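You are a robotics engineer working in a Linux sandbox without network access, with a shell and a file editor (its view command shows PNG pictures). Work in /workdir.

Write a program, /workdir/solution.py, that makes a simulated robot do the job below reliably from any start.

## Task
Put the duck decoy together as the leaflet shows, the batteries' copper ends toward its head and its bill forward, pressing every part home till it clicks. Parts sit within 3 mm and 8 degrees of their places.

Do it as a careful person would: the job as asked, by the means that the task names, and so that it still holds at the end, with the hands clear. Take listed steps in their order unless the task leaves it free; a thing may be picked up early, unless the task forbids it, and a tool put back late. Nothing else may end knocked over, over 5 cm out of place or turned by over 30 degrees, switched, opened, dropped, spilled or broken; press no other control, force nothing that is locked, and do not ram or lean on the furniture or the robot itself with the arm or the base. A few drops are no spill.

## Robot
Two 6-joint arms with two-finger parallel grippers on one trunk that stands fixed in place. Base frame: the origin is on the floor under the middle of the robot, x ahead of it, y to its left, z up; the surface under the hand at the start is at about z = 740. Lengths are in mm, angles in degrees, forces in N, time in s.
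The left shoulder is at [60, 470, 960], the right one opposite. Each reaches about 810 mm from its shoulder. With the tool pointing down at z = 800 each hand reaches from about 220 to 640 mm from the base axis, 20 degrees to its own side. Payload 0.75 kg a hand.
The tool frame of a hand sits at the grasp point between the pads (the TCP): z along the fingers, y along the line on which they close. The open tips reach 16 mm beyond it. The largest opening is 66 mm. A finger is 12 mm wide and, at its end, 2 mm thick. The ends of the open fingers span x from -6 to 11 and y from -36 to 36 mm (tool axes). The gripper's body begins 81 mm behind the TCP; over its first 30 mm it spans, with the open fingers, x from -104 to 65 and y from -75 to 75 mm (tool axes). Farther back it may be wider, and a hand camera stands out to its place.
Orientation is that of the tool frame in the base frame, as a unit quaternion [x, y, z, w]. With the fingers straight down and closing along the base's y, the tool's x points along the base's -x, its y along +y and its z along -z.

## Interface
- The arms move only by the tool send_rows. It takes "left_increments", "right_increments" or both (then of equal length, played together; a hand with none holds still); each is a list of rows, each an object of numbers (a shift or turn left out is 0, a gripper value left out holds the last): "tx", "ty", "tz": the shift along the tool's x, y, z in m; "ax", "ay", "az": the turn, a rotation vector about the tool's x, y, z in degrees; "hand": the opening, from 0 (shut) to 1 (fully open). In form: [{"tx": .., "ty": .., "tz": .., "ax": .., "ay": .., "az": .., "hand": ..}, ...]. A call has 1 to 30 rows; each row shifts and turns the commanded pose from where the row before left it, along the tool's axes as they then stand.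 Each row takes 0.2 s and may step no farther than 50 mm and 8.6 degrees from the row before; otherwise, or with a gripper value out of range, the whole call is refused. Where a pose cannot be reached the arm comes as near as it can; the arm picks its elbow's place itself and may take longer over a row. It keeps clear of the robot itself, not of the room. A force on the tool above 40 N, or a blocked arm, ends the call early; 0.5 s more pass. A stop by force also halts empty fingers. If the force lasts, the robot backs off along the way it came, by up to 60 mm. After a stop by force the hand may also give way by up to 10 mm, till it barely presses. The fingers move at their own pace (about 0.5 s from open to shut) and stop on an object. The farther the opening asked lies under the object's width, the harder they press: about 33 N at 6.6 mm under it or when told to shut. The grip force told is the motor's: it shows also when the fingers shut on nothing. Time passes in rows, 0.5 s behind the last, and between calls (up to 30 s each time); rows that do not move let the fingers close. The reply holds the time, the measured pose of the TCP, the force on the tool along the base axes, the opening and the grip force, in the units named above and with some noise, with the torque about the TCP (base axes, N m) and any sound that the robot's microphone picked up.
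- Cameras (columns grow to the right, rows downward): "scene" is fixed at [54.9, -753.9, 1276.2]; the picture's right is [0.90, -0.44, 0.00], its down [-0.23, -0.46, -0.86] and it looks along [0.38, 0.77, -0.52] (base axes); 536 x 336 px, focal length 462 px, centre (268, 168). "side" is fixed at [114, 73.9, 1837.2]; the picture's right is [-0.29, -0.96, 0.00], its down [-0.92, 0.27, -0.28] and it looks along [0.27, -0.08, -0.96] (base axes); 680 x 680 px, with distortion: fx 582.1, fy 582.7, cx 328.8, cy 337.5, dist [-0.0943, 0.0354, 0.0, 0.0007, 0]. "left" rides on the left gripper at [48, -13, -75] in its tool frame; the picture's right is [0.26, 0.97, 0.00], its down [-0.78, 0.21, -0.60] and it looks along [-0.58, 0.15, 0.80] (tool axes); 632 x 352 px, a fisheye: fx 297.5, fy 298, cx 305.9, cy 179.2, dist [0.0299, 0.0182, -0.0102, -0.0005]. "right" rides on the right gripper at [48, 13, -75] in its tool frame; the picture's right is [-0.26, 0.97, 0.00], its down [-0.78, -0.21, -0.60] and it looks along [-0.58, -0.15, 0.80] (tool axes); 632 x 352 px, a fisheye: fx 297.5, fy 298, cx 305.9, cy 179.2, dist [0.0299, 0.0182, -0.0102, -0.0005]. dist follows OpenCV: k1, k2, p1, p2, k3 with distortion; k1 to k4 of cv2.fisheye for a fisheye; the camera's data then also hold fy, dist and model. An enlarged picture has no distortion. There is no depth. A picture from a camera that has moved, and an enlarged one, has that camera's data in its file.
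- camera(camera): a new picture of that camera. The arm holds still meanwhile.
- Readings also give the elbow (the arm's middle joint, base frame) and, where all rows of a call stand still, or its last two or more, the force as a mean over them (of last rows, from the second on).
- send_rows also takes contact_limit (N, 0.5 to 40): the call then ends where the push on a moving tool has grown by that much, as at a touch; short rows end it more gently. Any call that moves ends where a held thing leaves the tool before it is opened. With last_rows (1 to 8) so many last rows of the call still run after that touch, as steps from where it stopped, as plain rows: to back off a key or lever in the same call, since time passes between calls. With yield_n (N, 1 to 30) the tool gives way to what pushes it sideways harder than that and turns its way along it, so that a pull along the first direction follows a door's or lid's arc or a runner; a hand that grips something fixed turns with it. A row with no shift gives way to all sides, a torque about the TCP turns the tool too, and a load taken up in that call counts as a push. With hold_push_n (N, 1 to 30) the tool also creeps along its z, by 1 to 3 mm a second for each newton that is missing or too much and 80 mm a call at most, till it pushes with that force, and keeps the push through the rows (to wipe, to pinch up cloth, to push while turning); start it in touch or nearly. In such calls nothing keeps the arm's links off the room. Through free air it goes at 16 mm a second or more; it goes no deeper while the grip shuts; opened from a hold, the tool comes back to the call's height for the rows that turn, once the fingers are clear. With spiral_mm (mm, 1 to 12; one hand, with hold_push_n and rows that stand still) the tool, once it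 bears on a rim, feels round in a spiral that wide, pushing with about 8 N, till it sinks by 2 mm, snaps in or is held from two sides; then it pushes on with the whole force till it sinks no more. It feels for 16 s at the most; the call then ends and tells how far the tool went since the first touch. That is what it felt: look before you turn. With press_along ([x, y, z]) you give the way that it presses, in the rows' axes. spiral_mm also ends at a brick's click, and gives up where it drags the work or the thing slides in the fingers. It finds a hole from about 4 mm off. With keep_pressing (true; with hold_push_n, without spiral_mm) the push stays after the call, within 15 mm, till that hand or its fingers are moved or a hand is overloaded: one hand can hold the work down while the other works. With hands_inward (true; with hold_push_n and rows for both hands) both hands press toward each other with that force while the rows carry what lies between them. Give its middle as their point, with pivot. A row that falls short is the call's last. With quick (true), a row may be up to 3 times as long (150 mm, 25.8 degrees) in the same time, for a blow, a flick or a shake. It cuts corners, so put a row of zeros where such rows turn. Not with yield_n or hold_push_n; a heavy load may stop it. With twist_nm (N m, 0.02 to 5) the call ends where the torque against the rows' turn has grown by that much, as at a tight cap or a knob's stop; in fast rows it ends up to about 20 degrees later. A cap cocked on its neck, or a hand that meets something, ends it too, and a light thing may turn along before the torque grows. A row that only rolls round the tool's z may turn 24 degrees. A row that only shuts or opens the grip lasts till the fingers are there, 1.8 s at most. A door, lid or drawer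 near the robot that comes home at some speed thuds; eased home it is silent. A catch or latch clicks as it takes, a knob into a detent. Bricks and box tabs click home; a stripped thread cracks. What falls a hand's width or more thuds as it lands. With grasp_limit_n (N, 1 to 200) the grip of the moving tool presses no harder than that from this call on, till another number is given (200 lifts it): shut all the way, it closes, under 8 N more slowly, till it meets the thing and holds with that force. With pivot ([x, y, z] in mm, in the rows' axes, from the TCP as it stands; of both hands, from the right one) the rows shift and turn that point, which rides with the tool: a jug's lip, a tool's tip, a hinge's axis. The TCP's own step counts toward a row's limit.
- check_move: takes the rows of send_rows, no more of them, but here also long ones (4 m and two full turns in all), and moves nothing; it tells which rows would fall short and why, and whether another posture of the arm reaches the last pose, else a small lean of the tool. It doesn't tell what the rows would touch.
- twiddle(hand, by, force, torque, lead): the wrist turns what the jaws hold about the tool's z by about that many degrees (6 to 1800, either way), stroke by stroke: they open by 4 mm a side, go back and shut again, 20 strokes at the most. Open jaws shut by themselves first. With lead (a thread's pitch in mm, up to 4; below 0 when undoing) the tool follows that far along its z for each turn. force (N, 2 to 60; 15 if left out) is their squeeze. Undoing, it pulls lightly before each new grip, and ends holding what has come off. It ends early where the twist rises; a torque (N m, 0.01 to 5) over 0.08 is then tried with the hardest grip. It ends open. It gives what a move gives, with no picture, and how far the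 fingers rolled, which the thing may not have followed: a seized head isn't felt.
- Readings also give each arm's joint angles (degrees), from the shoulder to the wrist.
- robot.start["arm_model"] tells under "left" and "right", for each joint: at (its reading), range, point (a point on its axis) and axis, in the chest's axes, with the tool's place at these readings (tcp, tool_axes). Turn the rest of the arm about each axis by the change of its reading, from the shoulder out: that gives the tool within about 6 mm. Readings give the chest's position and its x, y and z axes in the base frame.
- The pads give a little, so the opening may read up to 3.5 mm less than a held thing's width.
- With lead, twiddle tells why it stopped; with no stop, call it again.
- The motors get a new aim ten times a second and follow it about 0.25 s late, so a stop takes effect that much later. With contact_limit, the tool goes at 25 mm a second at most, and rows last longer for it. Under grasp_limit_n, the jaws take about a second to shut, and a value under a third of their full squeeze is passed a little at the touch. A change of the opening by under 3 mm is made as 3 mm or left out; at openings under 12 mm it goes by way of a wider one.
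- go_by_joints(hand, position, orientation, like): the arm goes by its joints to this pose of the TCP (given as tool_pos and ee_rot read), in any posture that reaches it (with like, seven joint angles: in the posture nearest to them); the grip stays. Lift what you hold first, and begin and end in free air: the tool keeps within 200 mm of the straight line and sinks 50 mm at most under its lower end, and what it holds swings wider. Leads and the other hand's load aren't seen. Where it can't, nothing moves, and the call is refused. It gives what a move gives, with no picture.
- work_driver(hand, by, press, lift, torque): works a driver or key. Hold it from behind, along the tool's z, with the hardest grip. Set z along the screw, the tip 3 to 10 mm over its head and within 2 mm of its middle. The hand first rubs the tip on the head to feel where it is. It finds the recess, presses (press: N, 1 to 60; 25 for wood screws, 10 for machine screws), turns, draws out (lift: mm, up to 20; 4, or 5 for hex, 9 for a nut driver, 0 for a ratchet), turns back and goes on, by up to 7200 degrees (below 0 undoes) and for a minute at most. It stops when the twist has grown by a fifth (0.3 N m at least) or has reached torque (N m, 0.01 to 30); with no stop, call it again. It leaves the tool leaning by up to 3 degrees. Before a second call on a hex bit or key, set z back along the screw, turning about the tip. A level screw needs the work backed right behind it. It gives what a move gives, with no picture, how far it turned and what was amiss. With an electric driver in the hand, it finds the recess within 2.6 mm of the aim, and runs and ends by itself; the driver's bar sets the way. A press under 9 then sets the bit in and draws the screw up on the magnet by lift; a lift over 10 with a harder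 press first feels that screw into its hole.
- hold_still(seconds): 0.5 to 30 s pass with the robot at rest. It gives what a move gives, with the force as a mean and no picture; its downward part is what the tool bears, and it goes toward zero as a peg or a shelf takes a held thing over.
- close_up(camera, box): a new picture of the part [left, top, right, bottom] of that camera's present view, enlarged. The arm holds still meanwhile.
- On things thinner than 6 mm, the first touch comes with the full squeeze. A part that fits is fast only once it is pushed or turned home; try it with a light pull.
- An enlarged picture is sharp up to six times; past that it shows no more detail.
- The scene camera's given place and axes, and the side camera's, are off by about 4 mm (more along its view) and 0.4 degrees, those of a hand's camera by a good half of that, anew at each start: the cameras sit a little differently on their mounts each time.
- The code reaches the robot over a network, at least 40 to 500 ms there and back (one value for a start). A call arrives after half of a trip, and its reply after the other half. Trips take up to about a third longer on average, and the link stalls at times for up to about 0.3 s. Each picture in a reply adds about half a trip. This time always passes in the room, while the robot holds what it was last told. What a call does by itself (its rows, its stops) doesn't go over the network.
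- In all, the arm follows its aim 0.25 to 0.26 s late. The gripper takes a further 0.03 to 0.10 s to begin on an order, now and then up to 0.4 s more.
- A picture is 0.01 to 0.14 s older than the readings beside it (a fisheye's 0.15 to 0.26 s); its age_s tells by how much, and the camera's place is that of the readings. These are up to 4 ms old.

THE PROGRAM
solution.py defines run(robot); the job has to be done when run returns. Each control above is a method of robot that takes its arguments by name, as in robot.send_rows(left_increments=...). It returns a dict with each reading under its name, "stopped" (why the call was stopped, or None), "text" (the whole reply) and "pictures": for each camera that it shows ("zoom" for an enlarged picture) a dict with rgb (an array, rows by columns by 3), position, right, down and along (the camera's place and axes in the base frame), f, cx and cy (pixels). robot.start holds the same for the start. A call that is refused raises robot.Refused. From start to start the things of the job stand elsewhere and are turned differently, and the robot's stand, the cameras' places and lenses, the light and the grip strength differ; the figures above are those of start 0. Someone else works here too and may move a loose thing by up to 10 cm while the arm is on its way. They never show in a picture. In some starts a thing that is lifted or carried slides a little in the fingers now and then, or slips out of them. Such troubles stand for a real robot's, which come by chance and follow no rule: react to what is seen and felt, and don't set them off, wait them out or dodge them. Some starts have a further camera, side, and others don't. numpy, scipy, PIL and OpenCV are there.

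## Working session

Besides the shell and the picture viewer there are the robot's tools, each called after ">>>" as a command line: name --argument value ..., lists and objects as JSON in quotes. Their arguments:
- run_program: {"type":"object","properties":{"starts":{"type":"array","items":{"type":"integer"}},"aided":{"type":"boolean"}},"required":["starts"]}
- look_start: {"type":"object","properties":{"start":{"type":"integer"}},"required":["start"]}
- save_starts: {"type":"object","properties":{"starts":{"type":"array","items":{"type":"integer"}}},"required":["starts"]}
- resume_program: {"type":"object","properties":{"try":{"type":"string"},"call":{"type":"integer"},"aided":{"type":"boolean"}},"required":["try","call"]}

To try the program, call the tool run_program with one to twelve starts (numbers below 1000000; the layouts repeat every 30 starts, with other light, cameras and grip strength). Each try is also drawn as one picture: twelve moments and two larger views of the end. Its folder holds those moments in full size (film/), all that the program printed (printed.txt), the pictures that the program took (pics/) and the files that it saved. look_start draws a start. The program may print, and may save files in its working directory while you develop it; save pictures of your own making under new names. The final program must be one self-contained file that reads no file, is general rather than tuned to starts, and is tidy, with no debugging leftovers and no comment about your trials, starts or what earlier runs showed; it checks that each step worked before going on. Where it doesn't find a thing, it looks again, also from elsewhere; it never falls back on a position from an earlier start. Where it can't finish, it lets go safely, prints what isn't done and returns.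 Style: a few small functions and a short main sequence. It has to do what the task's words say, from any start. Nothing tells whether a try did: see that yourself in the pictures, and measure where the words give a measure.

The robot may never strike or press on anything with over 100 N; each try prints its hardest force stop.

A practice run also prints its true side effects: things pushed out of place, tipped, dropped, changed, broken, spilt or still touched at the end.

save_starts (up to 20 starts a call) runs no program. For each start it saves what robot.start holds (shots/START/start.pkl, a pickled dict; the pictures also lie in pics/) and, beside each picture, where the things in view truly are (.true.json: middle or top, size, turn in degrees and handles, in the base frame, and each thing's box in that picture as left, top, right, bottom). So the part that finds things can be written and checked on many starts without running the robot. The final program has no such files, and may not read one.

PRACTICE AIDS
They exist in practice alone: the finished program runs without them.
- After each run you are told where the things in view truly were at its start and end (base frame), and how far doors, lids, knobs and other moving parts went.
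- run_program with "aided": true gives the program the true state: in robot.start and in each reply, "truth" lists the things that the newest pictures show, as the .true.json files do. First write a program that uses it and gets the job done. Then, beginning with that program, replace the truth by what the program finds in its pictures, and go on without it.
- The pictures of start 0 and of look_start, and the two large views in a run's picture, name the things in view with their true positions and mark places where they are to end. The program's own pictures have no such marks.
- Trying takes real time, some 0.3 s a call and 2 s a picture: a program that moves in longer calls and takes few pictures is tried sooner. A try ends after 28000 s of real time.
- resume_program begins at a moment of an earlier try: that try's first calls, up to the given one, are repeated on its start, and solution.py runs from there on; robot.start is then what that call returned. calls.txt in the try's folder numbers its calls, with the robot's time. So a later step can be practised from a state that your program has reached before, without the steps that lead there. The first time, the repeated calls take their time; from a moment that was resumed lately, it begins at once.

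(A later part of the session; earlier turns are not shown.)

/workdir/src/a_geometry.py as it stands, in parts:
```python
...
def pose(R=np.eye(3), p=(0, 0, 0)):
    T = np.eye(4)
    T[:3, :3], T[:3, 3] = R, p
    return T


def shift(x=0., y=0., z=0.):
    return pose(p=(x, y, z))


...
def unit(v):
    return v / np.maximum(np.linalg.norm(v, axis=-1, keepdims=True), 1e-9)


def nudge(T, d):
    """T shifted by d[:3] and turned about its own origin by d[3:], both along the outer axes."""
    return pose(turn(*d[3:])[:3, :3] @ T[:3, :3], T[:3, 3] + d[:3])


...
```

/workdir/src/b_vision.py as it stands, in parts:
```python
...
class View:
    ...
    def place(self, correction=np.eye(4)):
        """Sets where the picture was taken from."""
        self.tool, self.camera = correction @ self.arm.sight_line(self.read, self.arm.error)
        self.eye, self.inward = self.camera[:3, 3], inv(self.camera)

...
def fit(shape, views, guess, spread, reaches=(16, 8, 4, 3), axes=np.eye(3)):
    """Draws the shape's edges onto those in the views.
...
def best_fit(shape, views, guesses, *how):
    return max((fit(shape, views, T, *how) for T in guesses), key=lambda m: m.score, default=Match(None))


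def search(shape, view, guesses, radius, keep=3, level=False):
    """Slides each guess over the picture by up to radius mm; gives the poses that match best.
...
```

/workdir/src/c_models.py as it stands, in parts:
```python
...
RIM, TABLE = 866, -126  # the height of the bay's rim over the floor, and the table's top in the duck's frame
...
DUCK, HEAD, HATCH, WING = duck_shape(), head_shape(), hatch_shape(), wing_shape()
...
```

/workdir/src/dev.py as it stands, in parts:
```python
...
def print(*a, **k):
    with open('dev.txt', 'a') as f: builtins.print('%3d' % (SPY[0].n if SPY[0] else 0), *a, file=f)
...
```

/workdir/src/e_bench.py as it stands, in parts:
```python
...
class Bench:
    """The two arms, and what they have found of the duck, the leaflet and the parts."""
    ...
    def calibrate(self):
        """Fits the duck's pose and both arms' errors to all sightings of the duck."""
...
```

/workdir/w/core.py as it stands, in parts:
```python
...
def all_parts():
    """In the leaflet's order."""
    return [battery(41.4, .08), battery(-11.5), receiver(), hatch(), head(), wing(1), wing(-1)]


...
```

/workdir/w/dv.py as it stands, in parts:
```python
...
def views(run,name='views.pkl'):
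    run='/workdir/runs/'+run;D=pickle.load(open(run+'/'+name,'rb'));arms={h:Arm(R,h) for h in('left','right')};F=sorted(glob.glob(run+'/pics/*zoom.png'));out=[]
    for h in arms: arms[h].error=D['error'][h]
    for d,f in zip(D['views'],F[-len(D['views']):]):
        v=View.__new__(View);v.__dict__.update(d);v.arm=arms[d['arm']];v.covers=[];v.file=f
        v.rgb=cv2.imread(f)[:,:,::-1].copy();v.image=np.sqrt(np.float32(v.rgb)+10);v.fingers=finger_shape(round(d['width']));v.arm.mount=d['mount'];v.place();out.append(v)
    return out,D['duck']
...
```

```bash
cd /workdir/w; export OMP_NUM_THREADS=1 OPENBLAS_NUM_THREADS=1; cat dv.py | head -30; cat > t40.py <<'E'
from dv import *
import sys,time,core
run=sys.argv[1]
for div,keep in ((6,4),(3.5,6)):
    V,duck=views(run);b=Bench(R,all_parts());out=[];t=time.time()
    arm=V[0].arm;b.arms=[arm,next(v.arm for v in V if v.arm is not arm)]
    true=V[0].inward@duck
    for a in b.arms:a.error=np.zeros(12)
    V[0].place();m=fit(DUCK,[V[0]],V[0].camera@true,[20,20,20,5,5,5]);b.duck=shift(*m.pose[:2,3],RIM);b.sightings=[(arm,V[0].read,V[0].inward@m.pose)];b.calibrate()
    print(b.duck[:3,3]-duck[:3,3])
    for view in V[1:9]:
        view.place();axis=b.duck[:3,3]-view.eye
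        guesses=[nudge(b.duck,np.r_[axis*k,unit(axis)*a]) for k in (0,-.06,.06) for a in range(-9,10,3)]
        found=[b.duck]+search(DUCK,view,guesses,np.linalg.norm(axis)/div,keep)
        match=best_fit(DUCK,[view],found,[10,10,10,4,4,4]);out.append('%.2f'%match.share)
        if match.share>.72: b.sightings.append((arm,view.read,view.inward@match.pose));b.calibrate()
    print(div,out,'%.0f s'%(time.time()-t))
E
python3 t40.py 038_start83
```

```text
from core import *
import pickle,glob,json
np.set_printoptions(precision=2,suppress=True,linewidth=220)
START=pickle.load(open('/workdir/shots/0/start.pkl','rb'))
class R:
    start=START
    hold_still=camera=staticmethod(lambda **k:START)
def views(run,name='views.pkl'):
    run='/workdir/runs/'+run;D=pickle.load(open(run+'/'+name,'rb'));arms={h:Arm(R,h) for h in('left','right')};F=sorted(glob.glob(run+'/pics/*zoom.png'));out=[]
    for h in arms: arms[h].error=D['error'][h]
    for d,f in zip(D['views'],F[-len(D['views']):]):
        v=View.__new__(View);v.__dict__.update(d);v.arm=arms[d['arm']];v.covers=[];v.file=f
        v.rgb=cv2.imread(f)[:,:,::-1].copy();v.image=np.sqrt(np.float32(v.rgb)+10);v.fingers=finger_shape(round(d['width']));v.arm.mount=d['mount'];v.place();out.append(v)
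    return out,D['duck']
def draw(v,items,scale=1.,gamma=.7,crop=None,dots=True):
    im=cv2.resize((255*(v.rgb[:,:,::-1]/255)**gamma).astype(np.uint8),None,fx=scale,fy=scale,interpolation=cv2.INTER_CUBIC)
    for shape,T in items:
        X,n,tint=shape.edges(v,T)
        if not len(X): continue
        u=v.pixels(carry(T,X));at,s=v.crossings(u,n,tint,4);ok=(s*np.exp(-.5*(at/.9)**2)).max(1)>.15
        for p,o in zip(u,ok): cv2.circle(im,tuple(((p+.5)*scale*16-8).astype(int).tolist()),16,(0,255,0) if o else (255,0,255),-1,cv2.LINE_AA,4)
    if crop is not None: x0,y0,x1,y1=(np.array(crop)*scale).astype(int);im=im[y0:y1,x0:x1]
    return im
[ 18.83 -13.49   2.5 ]
6 ['0.36', '0.30', '0.36', '0.67', '0.54', '0.53', '0.30', '0.30'] 7 s
[ 18.83 -13.49   2.5 ]
3.5 ['0.92', '0.95', '0.95', '0.93', '0.87', '0.87', '0.91', '0.90'] 8 s
```

```bash
cd /workdir/src; wc -l *.py; cat i_handle.py
```

```text
  170 a_geometry.py
  157 b_vision.py
  109 c_models.py
  206 d_arm.py
   62 dev.py
  184 e_bench.py
   82 f_parts.py
  128 g_plan.py
  196 h_find.py
  350 i_handle.py
   56 j_main.py
    1 state.py
   25 x1.py
   10 x2.py
   13 x3.py
   14 x4.py
    7 x5.py
   14 x6.py
   55 x7.py
   73 xlib.py
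 1912 total


# ---------------------------------------------------------------- taking and fitting the parts

def look_again(bench, arm, part, place):
    """The part's pose from where the hand is now, or None if it is not about at that place."""
    shape, other = part.shape, bench.other(arm)
    covers = bench.things(part) + other.body(other.q, other.width)
    view = arm.look(carry(place.pose, shape.middle), shape.radius + 25, covers)
    if other.held:
        match = best_fit(shape, [view], [place.pose] + search(shape, view, [place.pose], 6), [2] * 6, NEAR)
    else:
        span = 10 if place.mouth else 2
        guesses = [nudge(place.pose, np.r_[0, 0, 0, place.out * 6 * k]) for k in range(-span, span + 1)]
        guesses = [place.pose] + search(shape, view, guesses, 25, span, level=True)
        match = best_fit(shape, [view], guesses, np.r_[4, 4, 2, 3 + 3 * np.abs(place.out)])
    match = widen(shape, [view], place.pose, match)
    print('  look', part.name, gap(match.pose, place.pose), '%.2f' % match.share, match.count)  #dev
    return by_label(shape, [view], match.pose) if match.share > (.5 if other.held else .55) else None


def swings(tool, grip):
    """The poses that a held part takes as it swings between the pads."""
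    return [tool @ turn(y=angle) @ grip for angle in range(-48, 49, 8)]


def look_in_hand(arm, sure=False):
    """Finds how the part sits in the fingers, where it may have slid; gives the view.

    With sure, its pose is known from before, and changes only for a clearly better one.
    """
    part, grip = arm.held
    if arm.empty:
        raise Trouble(f"the {part.name} slipped out of the fingers")
    view = arm.look(arm.tool[:3, 3], 75)
    T, axes = by_label(part.shape, [view], arm.tool @ grip), arm.tool[:3, :3]
    grip = inv(arm.tool) @ T
    match = fit(part.shape, [view], T, [.3] * 6 if sure else [2, 1, 2, 3, 4, 3], (4, 3) if sure else NEAR, axes)
    guesses = [T] + search(part.shape, view, swings(arm.tool, grip), 12)
    slid = best_fit(part.shape, [view], guesses, [4, 1, 4, 2, 6, 2], NEAR, axes)
    print('  in hand', gap(inv(arm.tool) @ match.pose, grip), '%.2f' % match.share, match.count, 'slid', slid.count and gap(inv(arm.tool) @ slid.pose, grip), '%.2f' % slid.share, slid.count)  #dev
    match = widen(part.shape, [view], T, better(match, slid))
    arm.held = part, inv(arm.tool) @ (match.pose if match.share > .55 else T)
    return view


def opening(bench, part, arm, q, width):
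    """How far the jaws can open round a part of this width, at these joint angles."""
    other = bench.other(arm)
    return width + max(play for play in (PLAY, 12, 16) if play == PLAY or bench.room(
        arm.points(q, width + play), part, besides=other.body(other.q, other.width)) > 3)


def reach_for(bench, part, arm, grasp, place):
    """Brings the hand to the part by a last look at it, and gives the part's pose.

    Shut fingers, which come to press on a part in its seat, go on even if the look does not make it out.
    """
    giver = bench.other(bench.use(arm))
    arm.grip(grasp.width and opening(bench, part, arm, arm.joints(place.pose @ grasp.tool), grasp.width))
    bench.travel(arm, arm.joints(place.pose @ grasp.tool @ shift(z=-BACK)))
    seen = look_again(bench, arm, part, place)
    if seen is None and grasp.width:
        if part.place:
            part.forget(place.pose)
        raise Trouble(f"the {part.name} is not where it should be")
    seen = place.pose if seen is None else seen
    part.place, T = part.place and place._replace(pose=seen), seen @ grasp.tool
    if np.any(apart(T, place.pose @ grasp.tool) > [8, 12]) or arm.spare(T) < 0:
        giver.held = giver.held and (part, inv(giver.tool) @ seen)
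        raise Trouble(f"the {part.name} is not as it was seen before")
    arm.settle(T @ shift(z=-18), T[:3, 2], 1.5)
    arm.straight(T, 9)
    print('  at grasp', gap(arm.tool, T), arm.force)  #dev
    return seen


def back_off(arm):
    """Draws the hand back, at first gently; fingers that have got stuck are opened wider."""
    start = arm.tool
    for _ in range(3):
        arm.straight(start @ shift(z=-9), 9)
        print('     back', gap(inv(start) @ arm.tool, np.eye(4))[:3])  #dev
        if apart(arm.tool, start)[0] > 3:
            break
        arm.grip(arm.width + PLAY)
    arm.straight(start @ shift(z=-BACK))


def close_on(part, arm, grasp, seen):
    """Shuts the fingers on the part at this pose."""
    arm.grip(0)
    print('  width', arm.width, grasp.width, gap(arm.tool, seen @ grasp.tool), arm.force)  #dev
    if not max(grasp.width - 6, EMPTY) < arm.width < grasp.width + 5:
        arm.grip(grasp.width + PLAY)
        back_off(arm)
        if part.place and not part.place.mouth:
            part.forget(seen)
        raise Trouble(f"the fingers missed the {part.name}")
    off = gap(inv(arm.tool) @ seen @ grasp.tool, np.eye(4)) * [1, 0, 1, 0, 1, 0]
    arm.held, arm.clicked = (part, nudge(grasp.lean, off) @ inv(grasp.tool)), False
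    part.firm, part.misses_at_grasp = grasp.firm, part.misses


def lift(arm):
    """Takes the held part out of its place."""
    part = arm.held[0]
    if part.place:
        place, part.place = part.place, None
        arm.straight(shift(*place.out * place.clear) @ arm.tool if place.clear else arm.tool @ shift(z=-BACK))


def let_go(bench, arm):
    """Opens the hand as far as there is room, and draws it back."""
    part, arm.held = arm.held[0], None
    before = arm.tool  #dev
    arm.grip(opening(bench, part, arm, arm.q, arm.width + 1))
    print('     opened', gap(arm.tool, before)[:3])  #dev
    back_off(arm)


def take(bench, part, arm, grasp, place):
    """Takes the part up from where it lies."""
    close_on(part, arm, grasp, reach_for(bench, part, arm, grasp, place))
    lift(arm)
    look_in_hand(arm)


def hand_over(bench, part, arm, grasp, place):
    """Takes the part out of the other hand."""
    giver = bench.use(bench.other(arm))
    bench.travel(giver, giver.joints(place.pose @ inv(giver.held[1])))
    look_in_hand(giver)
    place = Place(giver.tool @ giver.held[1])
    if between_hands(hold_of(giver), grasp) < 1 or arm.spare(place.pose @ grasp.tool @ shift(z=-BACK)) < 0:
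        raise Trouble(f"the {part.name} has slid in the fingers")
    close_on(part, arm, grasp, reach_for(bench, part, arm, grasp, place))
    let_go(bench, giver)
    bench.refresh()
    look_in_hand(arm)


def take_aim(bench, arm, place):
    """Finds how the held part stands over its seat, if possible in two views that show the duck with it."""
    part, own = arm.held[0], look_in_hand(arm, True)
    shape, tool, hand = part.shape, arm.tool, arm.body(arm.q, arm.width)
    target, tied, loose = place.pose[:3, 3] + place.out * place.clear / 2, [], []
    (tied if tie(bench, own, arm.load()) else loose).append(own)
    for toward in np.array([(0, arm.side, 0), (-1, 0, 0), (1, 0, 0)]):
        view = len(tied) < 2 and (bench.view_of(target, 85, (170, 250), toward=toward)
                                  or bench.view_of(target, 85, (250, 420), toward=toward))
        if view:
            (tied if tie(bench, view, hand + arm.load()) else loose).insert(0, view)
            view.covers += hand
    views, T = sorted((tied + loose)[:2], key=lambda view: view is own), own.tool @ arm.held[1]
    near = best_fit(shape, views, [T] + search(shape, views[0], [T], 8), [2, 2, 2, 3, 3, 3], NEAR)
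    swung = best_fit(shape, views, search(shape, views[0], swings(own.tool, arm.held[1]), 12), [4] * 6, NEAR)
    match = widen(shape, views, T, better(near, swung))
    print('  second', gap(match.pose, T), len(views), '%.2f' % match.share, match.count)  #dev
    arm.held = part, inv(tool) @ (match.pose if match.share > .5 else T)
    bench.use(arm)


def press(arm, grip, place, limit):
    """Pushes a part into its seat harder and harder till it clicks, and then eases off."""
    start = pose(place.pose[:3, :3], (arm.tool @ grip)[:3, 3])

    def push(force):
        T = shift(*place.out * (gap(arm.tool @ grip, start)[:3] @ place.out)) @ start
        stopped = arm.lean(T @ inv(grip), T[:3, 3], -force * place.out)
        print('    press', force, gap(arm.tool @ grip, place.pose), 'F', arm.force, arm.width, arm.clicked)  #dev
        return stopped

    for force in range(8, limit + 1, 6):
        if push(force):
            return
        if arm.clicked or gap(arm.tool @ grip, place.pose)[:3] @ place.out < -7:
            break
    push(0. if arm.clicked else 4.)


def poking(bench, part):
    """The best step for pressing the part home with the shut fingers."""
    steps = [step_at(bench, part, *hand, part.place) for hand in product(bench.arms, part.pokes)]
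    return min((step for step in steps if step.arm), key=lambda step: step.cost + step.grasp.risk, default=NO_STEP)


def poke(bench, part, arm, grasp, place):
    """Presses a part that lies in its seat home with the shut fingers."""
    print(' poke', arm.name, (place.pose @ grasp.tool)[:3, 2])  #dev
    arm.clicked = False
    seen = reach_for(bench, part, arm, grasp, place)
    if not arm.clicked:
        press(arm, inv(arm.tool) @ seen, place._replace(pose=seen), 50)
    part.home |= arm.clicked
    back_off(arm)


def over(arm, place, height):
    """The tool's pose with the held part so far out of its seat."""
    return shift(*place.out * height) @ place.pose @ inv(arm.held[1])


def short_of(arm, place, aside=6):
    """How far the held part is out of its seat; endlessly far if it has gone past it on a side."""
    way = (arm.tool @ arm.held[1] - place.pose)[:3, 3]
    return way @ place.out if np.linalg.norm(np.cross(way, place.out)) < aside else np.inf


def sink(arm, place):
    """Lowers the held part into its seat, feeling for it if it catches; tells whether it is past the mouth."""
    def inside():
        return arm.clicked or short_of(arm, place) < place.mouth - 3.5

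    for depth in np.linspace(place.mouth - 6, -2.5, place.mouth // 6 + 1):
        arm.straight(over(arm, place, depth), 5)
        print('  in %.0f' % depth, gap(arm.tool, over(arm, place, depth)), 'F', arm.force, arm.width, arm.clicked)  #dev
        if arm.clicked or not inside():
            break
    for _ in range(0 if arm.held[0].shape is BATTERY else 2):  # a battery would tip
        if short_of(arm, place) < place.mouth + 3 and not inside():
            arm.feel(-place.out, 8)
            print('  felt', gap(arm.tool, over(arm, place, 0)), 'F', arm.force, arm.width, arm.clicked)  #dev
    return inside()


def thread(arm, place):
    """Feels a hub all the way onto its peg, where it would jam if just pushed; tells whether it is on."""
    height = place.mouth - 6
    for _ in range(4):
        arm.straight(over(arm, place, height), 5)
        print('  in %.0f' % height, gap(arm.tool, over(arm, place, height)), 'F', arm.force, arm.width, arm.clicked)  #dev
        arm.feel(-place.out, 8)
        print('  felt', gap(arm.tool, over(arm, place, 0)), 'F', arm.force, arm.width, arm.clicked)  #dev
        height = short_of(arm, place, 10)
        if arm.clicked or not 2.5 < height < place.clear:
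            break
    return arm.clicked or abs(height) < 6


def insert(bench, part, arm, place):
    """Puts the held part into its seat and presses it home."""
    bench.travel(bench.use(arm), arm.joints(over(arm, place, place.clear)))
    take_aim(bench, arm, place)
    seated = over(arm, place, 0)
    if arm.spare(seated) < 0 or bench.room(arm.points(arm.joints(seated), arm.width)) < -1.5:
        raise Trouble(f"the {part.name} has slid in the fingers")
    arm.settle(over(arm, place, place.mouth + 4), place.out, 1.)
    print('  above', gap(arm.tool, over(arm, place, place.mouth + 4)), 'F', arm.force)  #dev
    part.place = place
    if (thread if part.shape is WING else sink)(arm, place) and not arm.clicked:
        press(arm, arm.held[1], place, 20 if poking(bench, part).arm else 44 if part.pokes else 32)
        slide = max(-short_of(arm, place, np.inf), 0)
        arm.held = part, inv(arm.tool) @ shift(*place.out * slide) @ arm.tool @ arm.held[1]
    if not (arm.clicked or part.pokes and short_of(arm, place) < min(place.mouth - 3.5, 9)):
        raise Trouble(f"the {part.name} caught on its way in")
    leave(bench, part, arm)


def leave(bench, part, arm):
    """Lets go of a part in its seat; if it has not clicked yet, presses it from above."""
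    part.place, part.home = part.place._replace(pose=arm.tool @ arm.held[1]), arm.clicked
    let_go(bench, arm)
    part.home = arm.clicked
    step = NO_STEP if part.home else poking(bench, part)
    if step.arm:
        poke(bench, part, *step[1:])
    if not part.home:
        raise Trouble(f"the {part.name} has not clicked")


def secure(bench):
    """If a fitted part has been heard coming loose, presses them all once more till it clicks again."""
    fitted = [part for part in bench.parts if part.home]
    for part in fitted:
        if sum(arm.clicks for arm in bench.arms) < len(fitted) and part.pokes:
            step = poking(bench, part)
            print('SECURE', part.name)  #dev
            if step.arm:
                poke(bench, part, *step[1:])


def set_down(bench, arm):
    """Lays what the hand holds on a free part of the table."""
    part, grip = arm.held
    skin = carry(grip, part.shape.skin())
    for x, y, yaw, heading, slant in bench.random.uniform([-130, -380, 0, 0, 0], [90, 380, 360, 360, 90], (3000, 5)):
        T = bench.duck @ shift(x, y) @ turn(z=heading) @ turn(y=180 - slant) @ turn(z=yaw)
        T = shift(z=bench.table + 2 - carry(T, skin)[:, 2].min()) @ T
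        above = shift(z=BACK) @ T
        flat = carry(T @ grip, part.shape.middle)[2] < bench.table + 26
        if not flat or arm.spare(np.array([T, above, T @ shift(z=-BACK)])).min() <= 5:
            continue
        if bench.room(np.r_[carry(T, skin) + 15 * UP, arm.points(arm.joints(T), arm.width + PLAY) + 13 * UP]) > 14:
            bench.travel(bench.use(arm), arm.joints(above))
            arm.straight(T, 9)
            break
    lose(bench, arm)


def lose(bench, arm):
    """Opens the hand; where its part lies then has to be seen."""
    arm.held[0].forget(arm.tool)
    let_go(bench, arm)


def recover(bench, part):
    """Gets the hands free after a step that went wrong."""
    bench.refresh()
    for arm in bench.arms:
        if arm.held and arm.empty:
            lose(bench, arm)
        elif arm.held and arm.clicked:
            leave(bench, part, arm)
        elif arm.held:
            lift(arm)
        elif bench.clearance(arm, arm.q) < 8:
            back_off(arm)


def advance(bench, part):
    """Does the next step on the part's way to its seat; if the present grasp leads nowhere, lays the part down."""
    holder = next((arm for arm in bench.arms if arm.held), None)
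    if not (holder or part.place or find_again(bench, part)):
        raise GiveUp(f"the {part.name} is not in sight")
    hopeless = holder and part.misses > part.misses_at_grasp + 3
    steps = not hopeless and (plan(bench, part) or plan(bench, part, 1) or part.misses and plan(bench, part, 3))
    if steps:
        print(part.name, '%.0f' % bench.cost, 'held' * bool(holder), ' '.join('%s%d%s' % (s.arm.name[0].upper(), s.grasp.width, np.round(s.place.pose @ s.grasp.tool, 1)[:3, 2]) for s in steps), steps[0].place.pose[:3, 3])  #dev
        if len(steps) == 1:
            insert(bench, part, holder, steps[0].place)
        else:
            (hand_over if holder else take)(bench, part, *steps[0][1:])
    elif holder:
        set_down(bench, holder)
    else:
        part.forget(part.place.pose)
        raise Trouble(f"no hand can take the {part.name} from where it seems to lie")


def install(bench, part):
    """Works on the part, step by step, till it is home."""
    save_state(bench, 's%d' % bench.parts.index(part))  #dev
    for _ in range(40):
        attempt(bench, recover, bench, part)
        if part.home:
            look_again(bench, next(arm for arm in bench.arms if arm.q[0] > -25), part, seat_of(bench, part))  #dev
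            return
        part.misses += not attempt(bench, advance, bench, part)
    raise GiveUp(f"the {part.name} does not go home")
```

```bash
cd /workdir/src; cat d_arm.py; cat ../w/ed.py; cat build.sh final.sh
```

```text
# ---------------------------------------------------------------- the arms

LOWEST, HIGHEST = np.array([-120, -90, 14, -172, 12, -172]), np.array([130, 69, 160, 172, 123, 172])
UPPER_ARM, LOWER_ARM, HAND = np.array([59.55, 0, 300]), 300., 199.75
SWING = np.array([6, 4, 6, 10, 10, 10])  # what the joints can follow in one row
STRIDE = np.array([2, 2, 2, 4, 4, 6])  # between the postures at which a way is checked
FINE = np.array([.05, .05, .07, .12, .12, .3])  # the least move that is worth making
STIFFNESS = np.array([4, 6, 5, 1.6, 2.2, 1.6])  # N m a degree
WIDEST, EMPTY, PACE = 66., 1., 15  # the jaws open, and shut on nothing; mm a row in free air near things


def about_y(angle):
    c, s = np.cos(np.radians(angle)), np.sin(np.radians(angle))
    return np.array([[c, 0, s], [0, 1, 0], [-s, 0, c]])


def about_z(angle):
    c, s = np.cos(np.radians(angle)), np.sin(np.radians(angle))
    return np.array([[c, -s, 0], [s, c, 0], [0, 0, 1]])


class Arm:
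    """One arm. Its joint angles q are the true ones: the readings plus the errors found by calibration."""

    def __init__(self, robot, name):
        self.robot, self.name, self.side = robot, name, 1 if name == "right" else -1
        self.shoulder = np.array([60, -470 * self.side, 960.])
        self.error = np.zeros(12)  # of the six joints, then the nudge of the camera on its mount
        self.trim = np.zeros((2, 6))  # what the commands lack for joints that move down, and up
        self.held = None  # a part and its pose in the tool frame
        self.clicked = False  # whether a part was last heard going home
        self.clicks = 0  # the parts heard going home, less those heard coming out
        self.note(robot.hold_still(seconds=1.5))
        self.aim, self.lens = self.read, robot.camera(camera=name)["pictures"][name]
        self.mount = inv(self.forward(self.read)) @ camera_pose(self.lens)

    q = property(lambda self: self.read + self.error[:6])
    tool = property(lambda self: self.forward(self.q))

    def links(self, q):
        """The poses of the forearm, at the elbow, and of the tool."""
        R = about_z(self.side * q[0]) @ about_y(q[1])
        forearm = pose(R @ about_y(q[2]), self.shoulder + R @ UPPER_ARM)
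        R = forearm[:3, :3] @ about_z(self.side * q[3]) @ about_y(q[4]) @ about_z(self.side * q[5])
        return forearm, pose(R, forearm[:3, 3] + LOWER_ARM * forearm[:3, 2] + HAND * R[:, 2])

    def forward(self, q):
        return self.links(q)[1]

    def sight_line(self, read, error):
        """True poses of the tool and the camera at these joint readings, given the arm's errors."""
        tool = self.forward(read + error[:6])
        return tool, tool @ nudge(self.mount, error[6:])

    def body(self, q, width):
        """Shapes and poses of the forearm and the hand."""
        return list(zip((FOREARM, hand_shape(round(width))), self.links(q)))

    def load(self):
        """The same for what the hand holds, if anything."""
        return [(self.held[0].shape, self.tool @ self.held[1])] if self.held else []

    def points(self, q, width):
        forearm, tool = self.links(q)
        return np.r_[carry(forearm, FOREARM.skin(22.)), carry(tool, hand_points(round(width)))]

    def joints(self, T):
        """The joint angles for a tool pose, or for an array of them."""
        x, y, z = np.moveaxis(T[..., :3, 3] - HAND * T[..., :3, 2] - self.shoulder, -1, 0)
        upper, kink = np.linalg.norm(UPPER_ARM), np.arctan2(UPPER_ARM[0], UPPER_ARM[2])
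        cosine = (x * x + y * y + z * z - upper ** 2 - LOWER_ARM ** 2) / (2 * upper * LOWER_ARM)
        pan, bend = np.arctan2(y, x), np.arccos(np.clip(cosine, -1, 1))
        lean = np.arctan2(np.hypot(x, y), z) - np.arctan2(np.sin(bend), upper / LOWER_ARM + np.cos(bend))
        x, y, z = np.moveaxis(T[..., :3, :3], (-2, -1), (0, 1))
        x, y = np.cos(pan) * x + np.sin(pan) * y, np.cos(pan) * y - np.sin(pan) * x
        x, z = np.cos(lean + bend) * x - np.sin(lean + bend) * z, np.cos(lean + bend) * z + np.sin(lean + bend) * x
        wrist = np.arctan2(y[2], x[2]), np.arccos(np.clip(z[2], -1, 1)), np.arctan2(z[1], -z[0])
        q = np.degrees(np.stack([pan, lean - kink, bend + kink, *wrist], axis=-1))
        return q * [self.side, 1, 1, self.side, 1, self.side]

    def spare(self, T):
        """How far the joints are from their limits at a tool pose; below 0 it is out of reach."""
        q = self.joints(T) - self.error[:6]
        return np.minimum((q - LOWEST) / [1, 1, 2.5, 1, 1, 1], HIGHEST - q).min(-1)

    def note(self, reply):
        """Takes in a reply's readings."""
        def reading(what):
            return reply[f"{self.name}_{what}"]
        self.read = self.joints(pose(Rotation.from_quat(reading("ee_rot")).as_matrix(), reading("tool_pos")))
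        self.width, self.force, self.angles = reading("grip_width"), np.array(reading("force")), reading("joint angles")
        self.empty = self.width < EMPTY or reading("grip_force") < 5

    def play(self, rows, **how):
        """Plays rows and listens for a part going home or coming out; gives the reason if they were stopped."""
        reply = self.robot.send_rows(**{self.name + "_increments": rows}, **how)
        self.note(reply)
        for sound in re.findall("snap|click|pop", str(reply.get("heard"))):
            self.clicked = sound != "pop"
            self.clicks += 1 if self.clicked else -1
        if reply["stopped"] or how:
            self.aim = self.read
        return reply["stopped"]

    def send(self, rows):
        for k in range(0, len(rows), 30):
            stopped = self.play(rows[k:k + 30])
            if stopped:
                raise Trouble(f"the {self.name} arm was stopped: {stopped}")

    def feel(self, way, force):
        """Presses along a way, feels round for the hole, and pushes on into it with this force."""
        along = way @ self.forward(self.read)[:3, :3]
        self.play([{}] * 3, hold_push_n=force, spiral_mm=4, press_along=along.tolist())

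    def anchor(self):
        """Sets the robot's commanded pose, which stops and pressing have shifted, to the one reckoned here."""
        T = self.forward(self.aim)
        if self.spare(self.forward(self.aim + self.error[:6])) > 0:
            with suppress(self.robot.Refused):
                self.note(self.robot.go_by_joints(hand=self.name, position=T[:3, 3].tolist(), like=self.angles,
                                                  orientation=Rotation.from_matrix(T[:3, :3]).as_quat().tolist()))

    def rows(self, aim, step):
        """The rows that take the commanded joint angles to these. They are rounded as the robot would round them."""
        n, excess = int(np.max(np.abs(aim - self.aim) / SWING)) + 1, 2
        while excess > 1:
            poses = [self.forward(q) for q in np.linspace(self.aim, aim, n + 1)]
            excess = np.max(np.array([apart(A, B) for A, B in zip(poses, poses[1:])]) / [step, min(8, step / 4)])
            n = max(n + 1, int(n * excess))
        rows, at = [], poses[0]
        for T in poses[1:]:
            move = gap(inv(at) @ T, np.eye(4))
            move = np.r_[move[:3].round(1), move[3:].round(2)]
            rows.append(dict(zip(("tx", "ty", "tz", "ax", "ay", "az"), np.r_[move[:3] / 1000, move[3:]].tolist())))
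            at = at @ nudge(np.eye(4), move)
        self.aim = self.joints(at)
        return rows

    def command(self, q, way):
        """The command that holds the joints at q, ahead of their sag and of the friction of those that move a way."""
        elbow, wrist = carry(self.links(q)[0], [(0, 0, 0), (0, 0, LOWER_ARM)]) - self.shoulder
        load = (np.hypot(*elbow[:2]) * .6 + np.hypot(*wrist[:2])) / 72
        sag, friction = np.array([[0, .2 + .16 * load, .25, 0, 0, 0], [.15, .2 + .12 * load, .38, .15, .2, .15]])
        return q - self.error[:6] - sag + way * friction + (self.trim[0] * (1 - way) + self.trim[1] * (1 + way)) / 2

    def move(self, path, step):
        """Moves through these joint angles; at the pace for free air it learns from what it misses."""
        rows, last, way = [], self.q, np.zeros(6)
        for q in path:
            moving = np.abs(q - last) > FINE
            turned, way = np.any(moving & (np.sign(q - last) != way)), np.where(moving, np.sign(q - last), way)
            rows += self.rows(self.command(last, way * .9), 30) if turned and step < 20 else []
            rows += self.rows(self.command(q, way), step)
            last = np.where(moving, q, last)
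        self.send(rows + [{}])
        if step == PACE:
            self.trim = np.clip(self.trim + .6 * np.clip(path[-1] - self.q, -.4, .4) * [way < 0, way > 0], -.6, .6)

    def line(self, T):
        """Joint angles along the straight way to T; what the hand holds turns about its own origin."""
        grip = self.held[1] if self.held else np.eye(4)
        start, way = self.tool @ grip, gap(T @ grip, self.tool @ grip)
        n = int(np.max(apart(T, self.tool) / [10, 4])) + 1
        poses = np.array([nudge(start, way * k / n) @ inv(grip) for k in range(n + 1)])
        if self.spare(poses[1:]).min() < -4 or np.abs(np.diff(self.joints(poses), axis=0)).max() > 25:
            raise Trouble(f"the {self.name} arm cannot go straight on from here")
        return np.clip(self.joints(poses[1:]), LOWEST - 1 + self.error[:6], HIGHEST + 1 + self.error[:6])

    def straight(self, T, step=PACE):
        self.move(self.line(T), step)

    def settle(self, T, along, tolerance):
        """Goes straight to T through free air, and works off what friction has left; along one way it matters less."""
        for count in range(5):
            self.straight(T)
            miss = gap(self.tool, T)
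            print('     settle', miss[:3], self.trim[:, :3].round(2).tolist())  #dev
            if np.linalg.norm(np.r_[miss[:3] - .7 * along * (along @ miss[:3]), miss[3:] / 2]) < tolerance:
                return
            if count and np.linalg.norm(miss[:3]) > 8:
                raise Trouble(f"something is in the {self.name} hand's way")

    def lean(self, T, point, force):
        """Pushes on a point with this force, by leading the soft joints' command past the pose T."""
        q, at = self.joints(T), carry(inv(T), point)
        slopes = [(carry(self.forward(q + d / 100), at) - point) * 100 for d in np.eye(6)]
        way = np.clip((self.joints(shift(*unit(force) * 2) @ T) - q) / FINE, -1, 1)
        return self.play(self.rows(self.command(q, way) + np.degrees(slopes @ force) / 1000 / STIFFNESS, 8) + [{}])

    def grip(self, width):
        self.send([{"hand": min(width / WIDEST, 1.)}, {}])

    def look(self, point, radius, covers=()):
        """A view of the ball round a point."""
        X = carry(inv(self.tool @ self.mount), point)
        off = np.arctan2(np.hypot(*X[:2]), X[2])
        centre = unit(X[:2]) * off * (1 + .04 * off ** 2) * self.lens["f"] + [self.lens["cx"], self.lens["cy"]]
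        size, half = self.lens["rgb"].shape[1::-1], np.arctan(radius / np.linalg.norm(X)) * self.lens["f"]
        centre = np.clip(centre, 0, size)
        corners = np.clip([centre - half, centre + half], 0, size).astype(int)
        picture = self.robot.close_up(camera=self.name, box=corners.ravel().tolist())["pictures"]["zoom"]
        self.read = self.joints(camera_pose(picture) @ inv(self.mount))
        return View(picture, self, covers)
def sub(f,a,b):
    f='/workdir/src/'+f;s=open(f).read(); assert s.count(a)==1,(f,a,s.count(a)); open(f,'w').write(s.replace(a,b))
def between(f,a,z,b):
    """replace from a up to (not including) z"""
    f='/workdir/src/'+f;s=open(f).read(); assert s.count(a)==1,(f,a,s.count(a)); i=s.index(a); k=s.index(z,i+len(a)) if z else len(s); open(f,'w').write(s[:i]+b+s[k:])
#!/bin/bash
cd /workdir/src
cat [a-j]_*.py > ../w/core.py
cat ../w/core.py dev.py $@ > ../solution.py
python3 -c "import sys;sys.path.insert(0,'/workdir');import solution"
#!/bin/bash
cd /workdir/src
cat [a-j]_*.py | grep -v '#dev$' > ../solution.py
python3 -c "import sys;sys.path.insert(0,'/workdir');import solution"; wc -l ../solution.py
```

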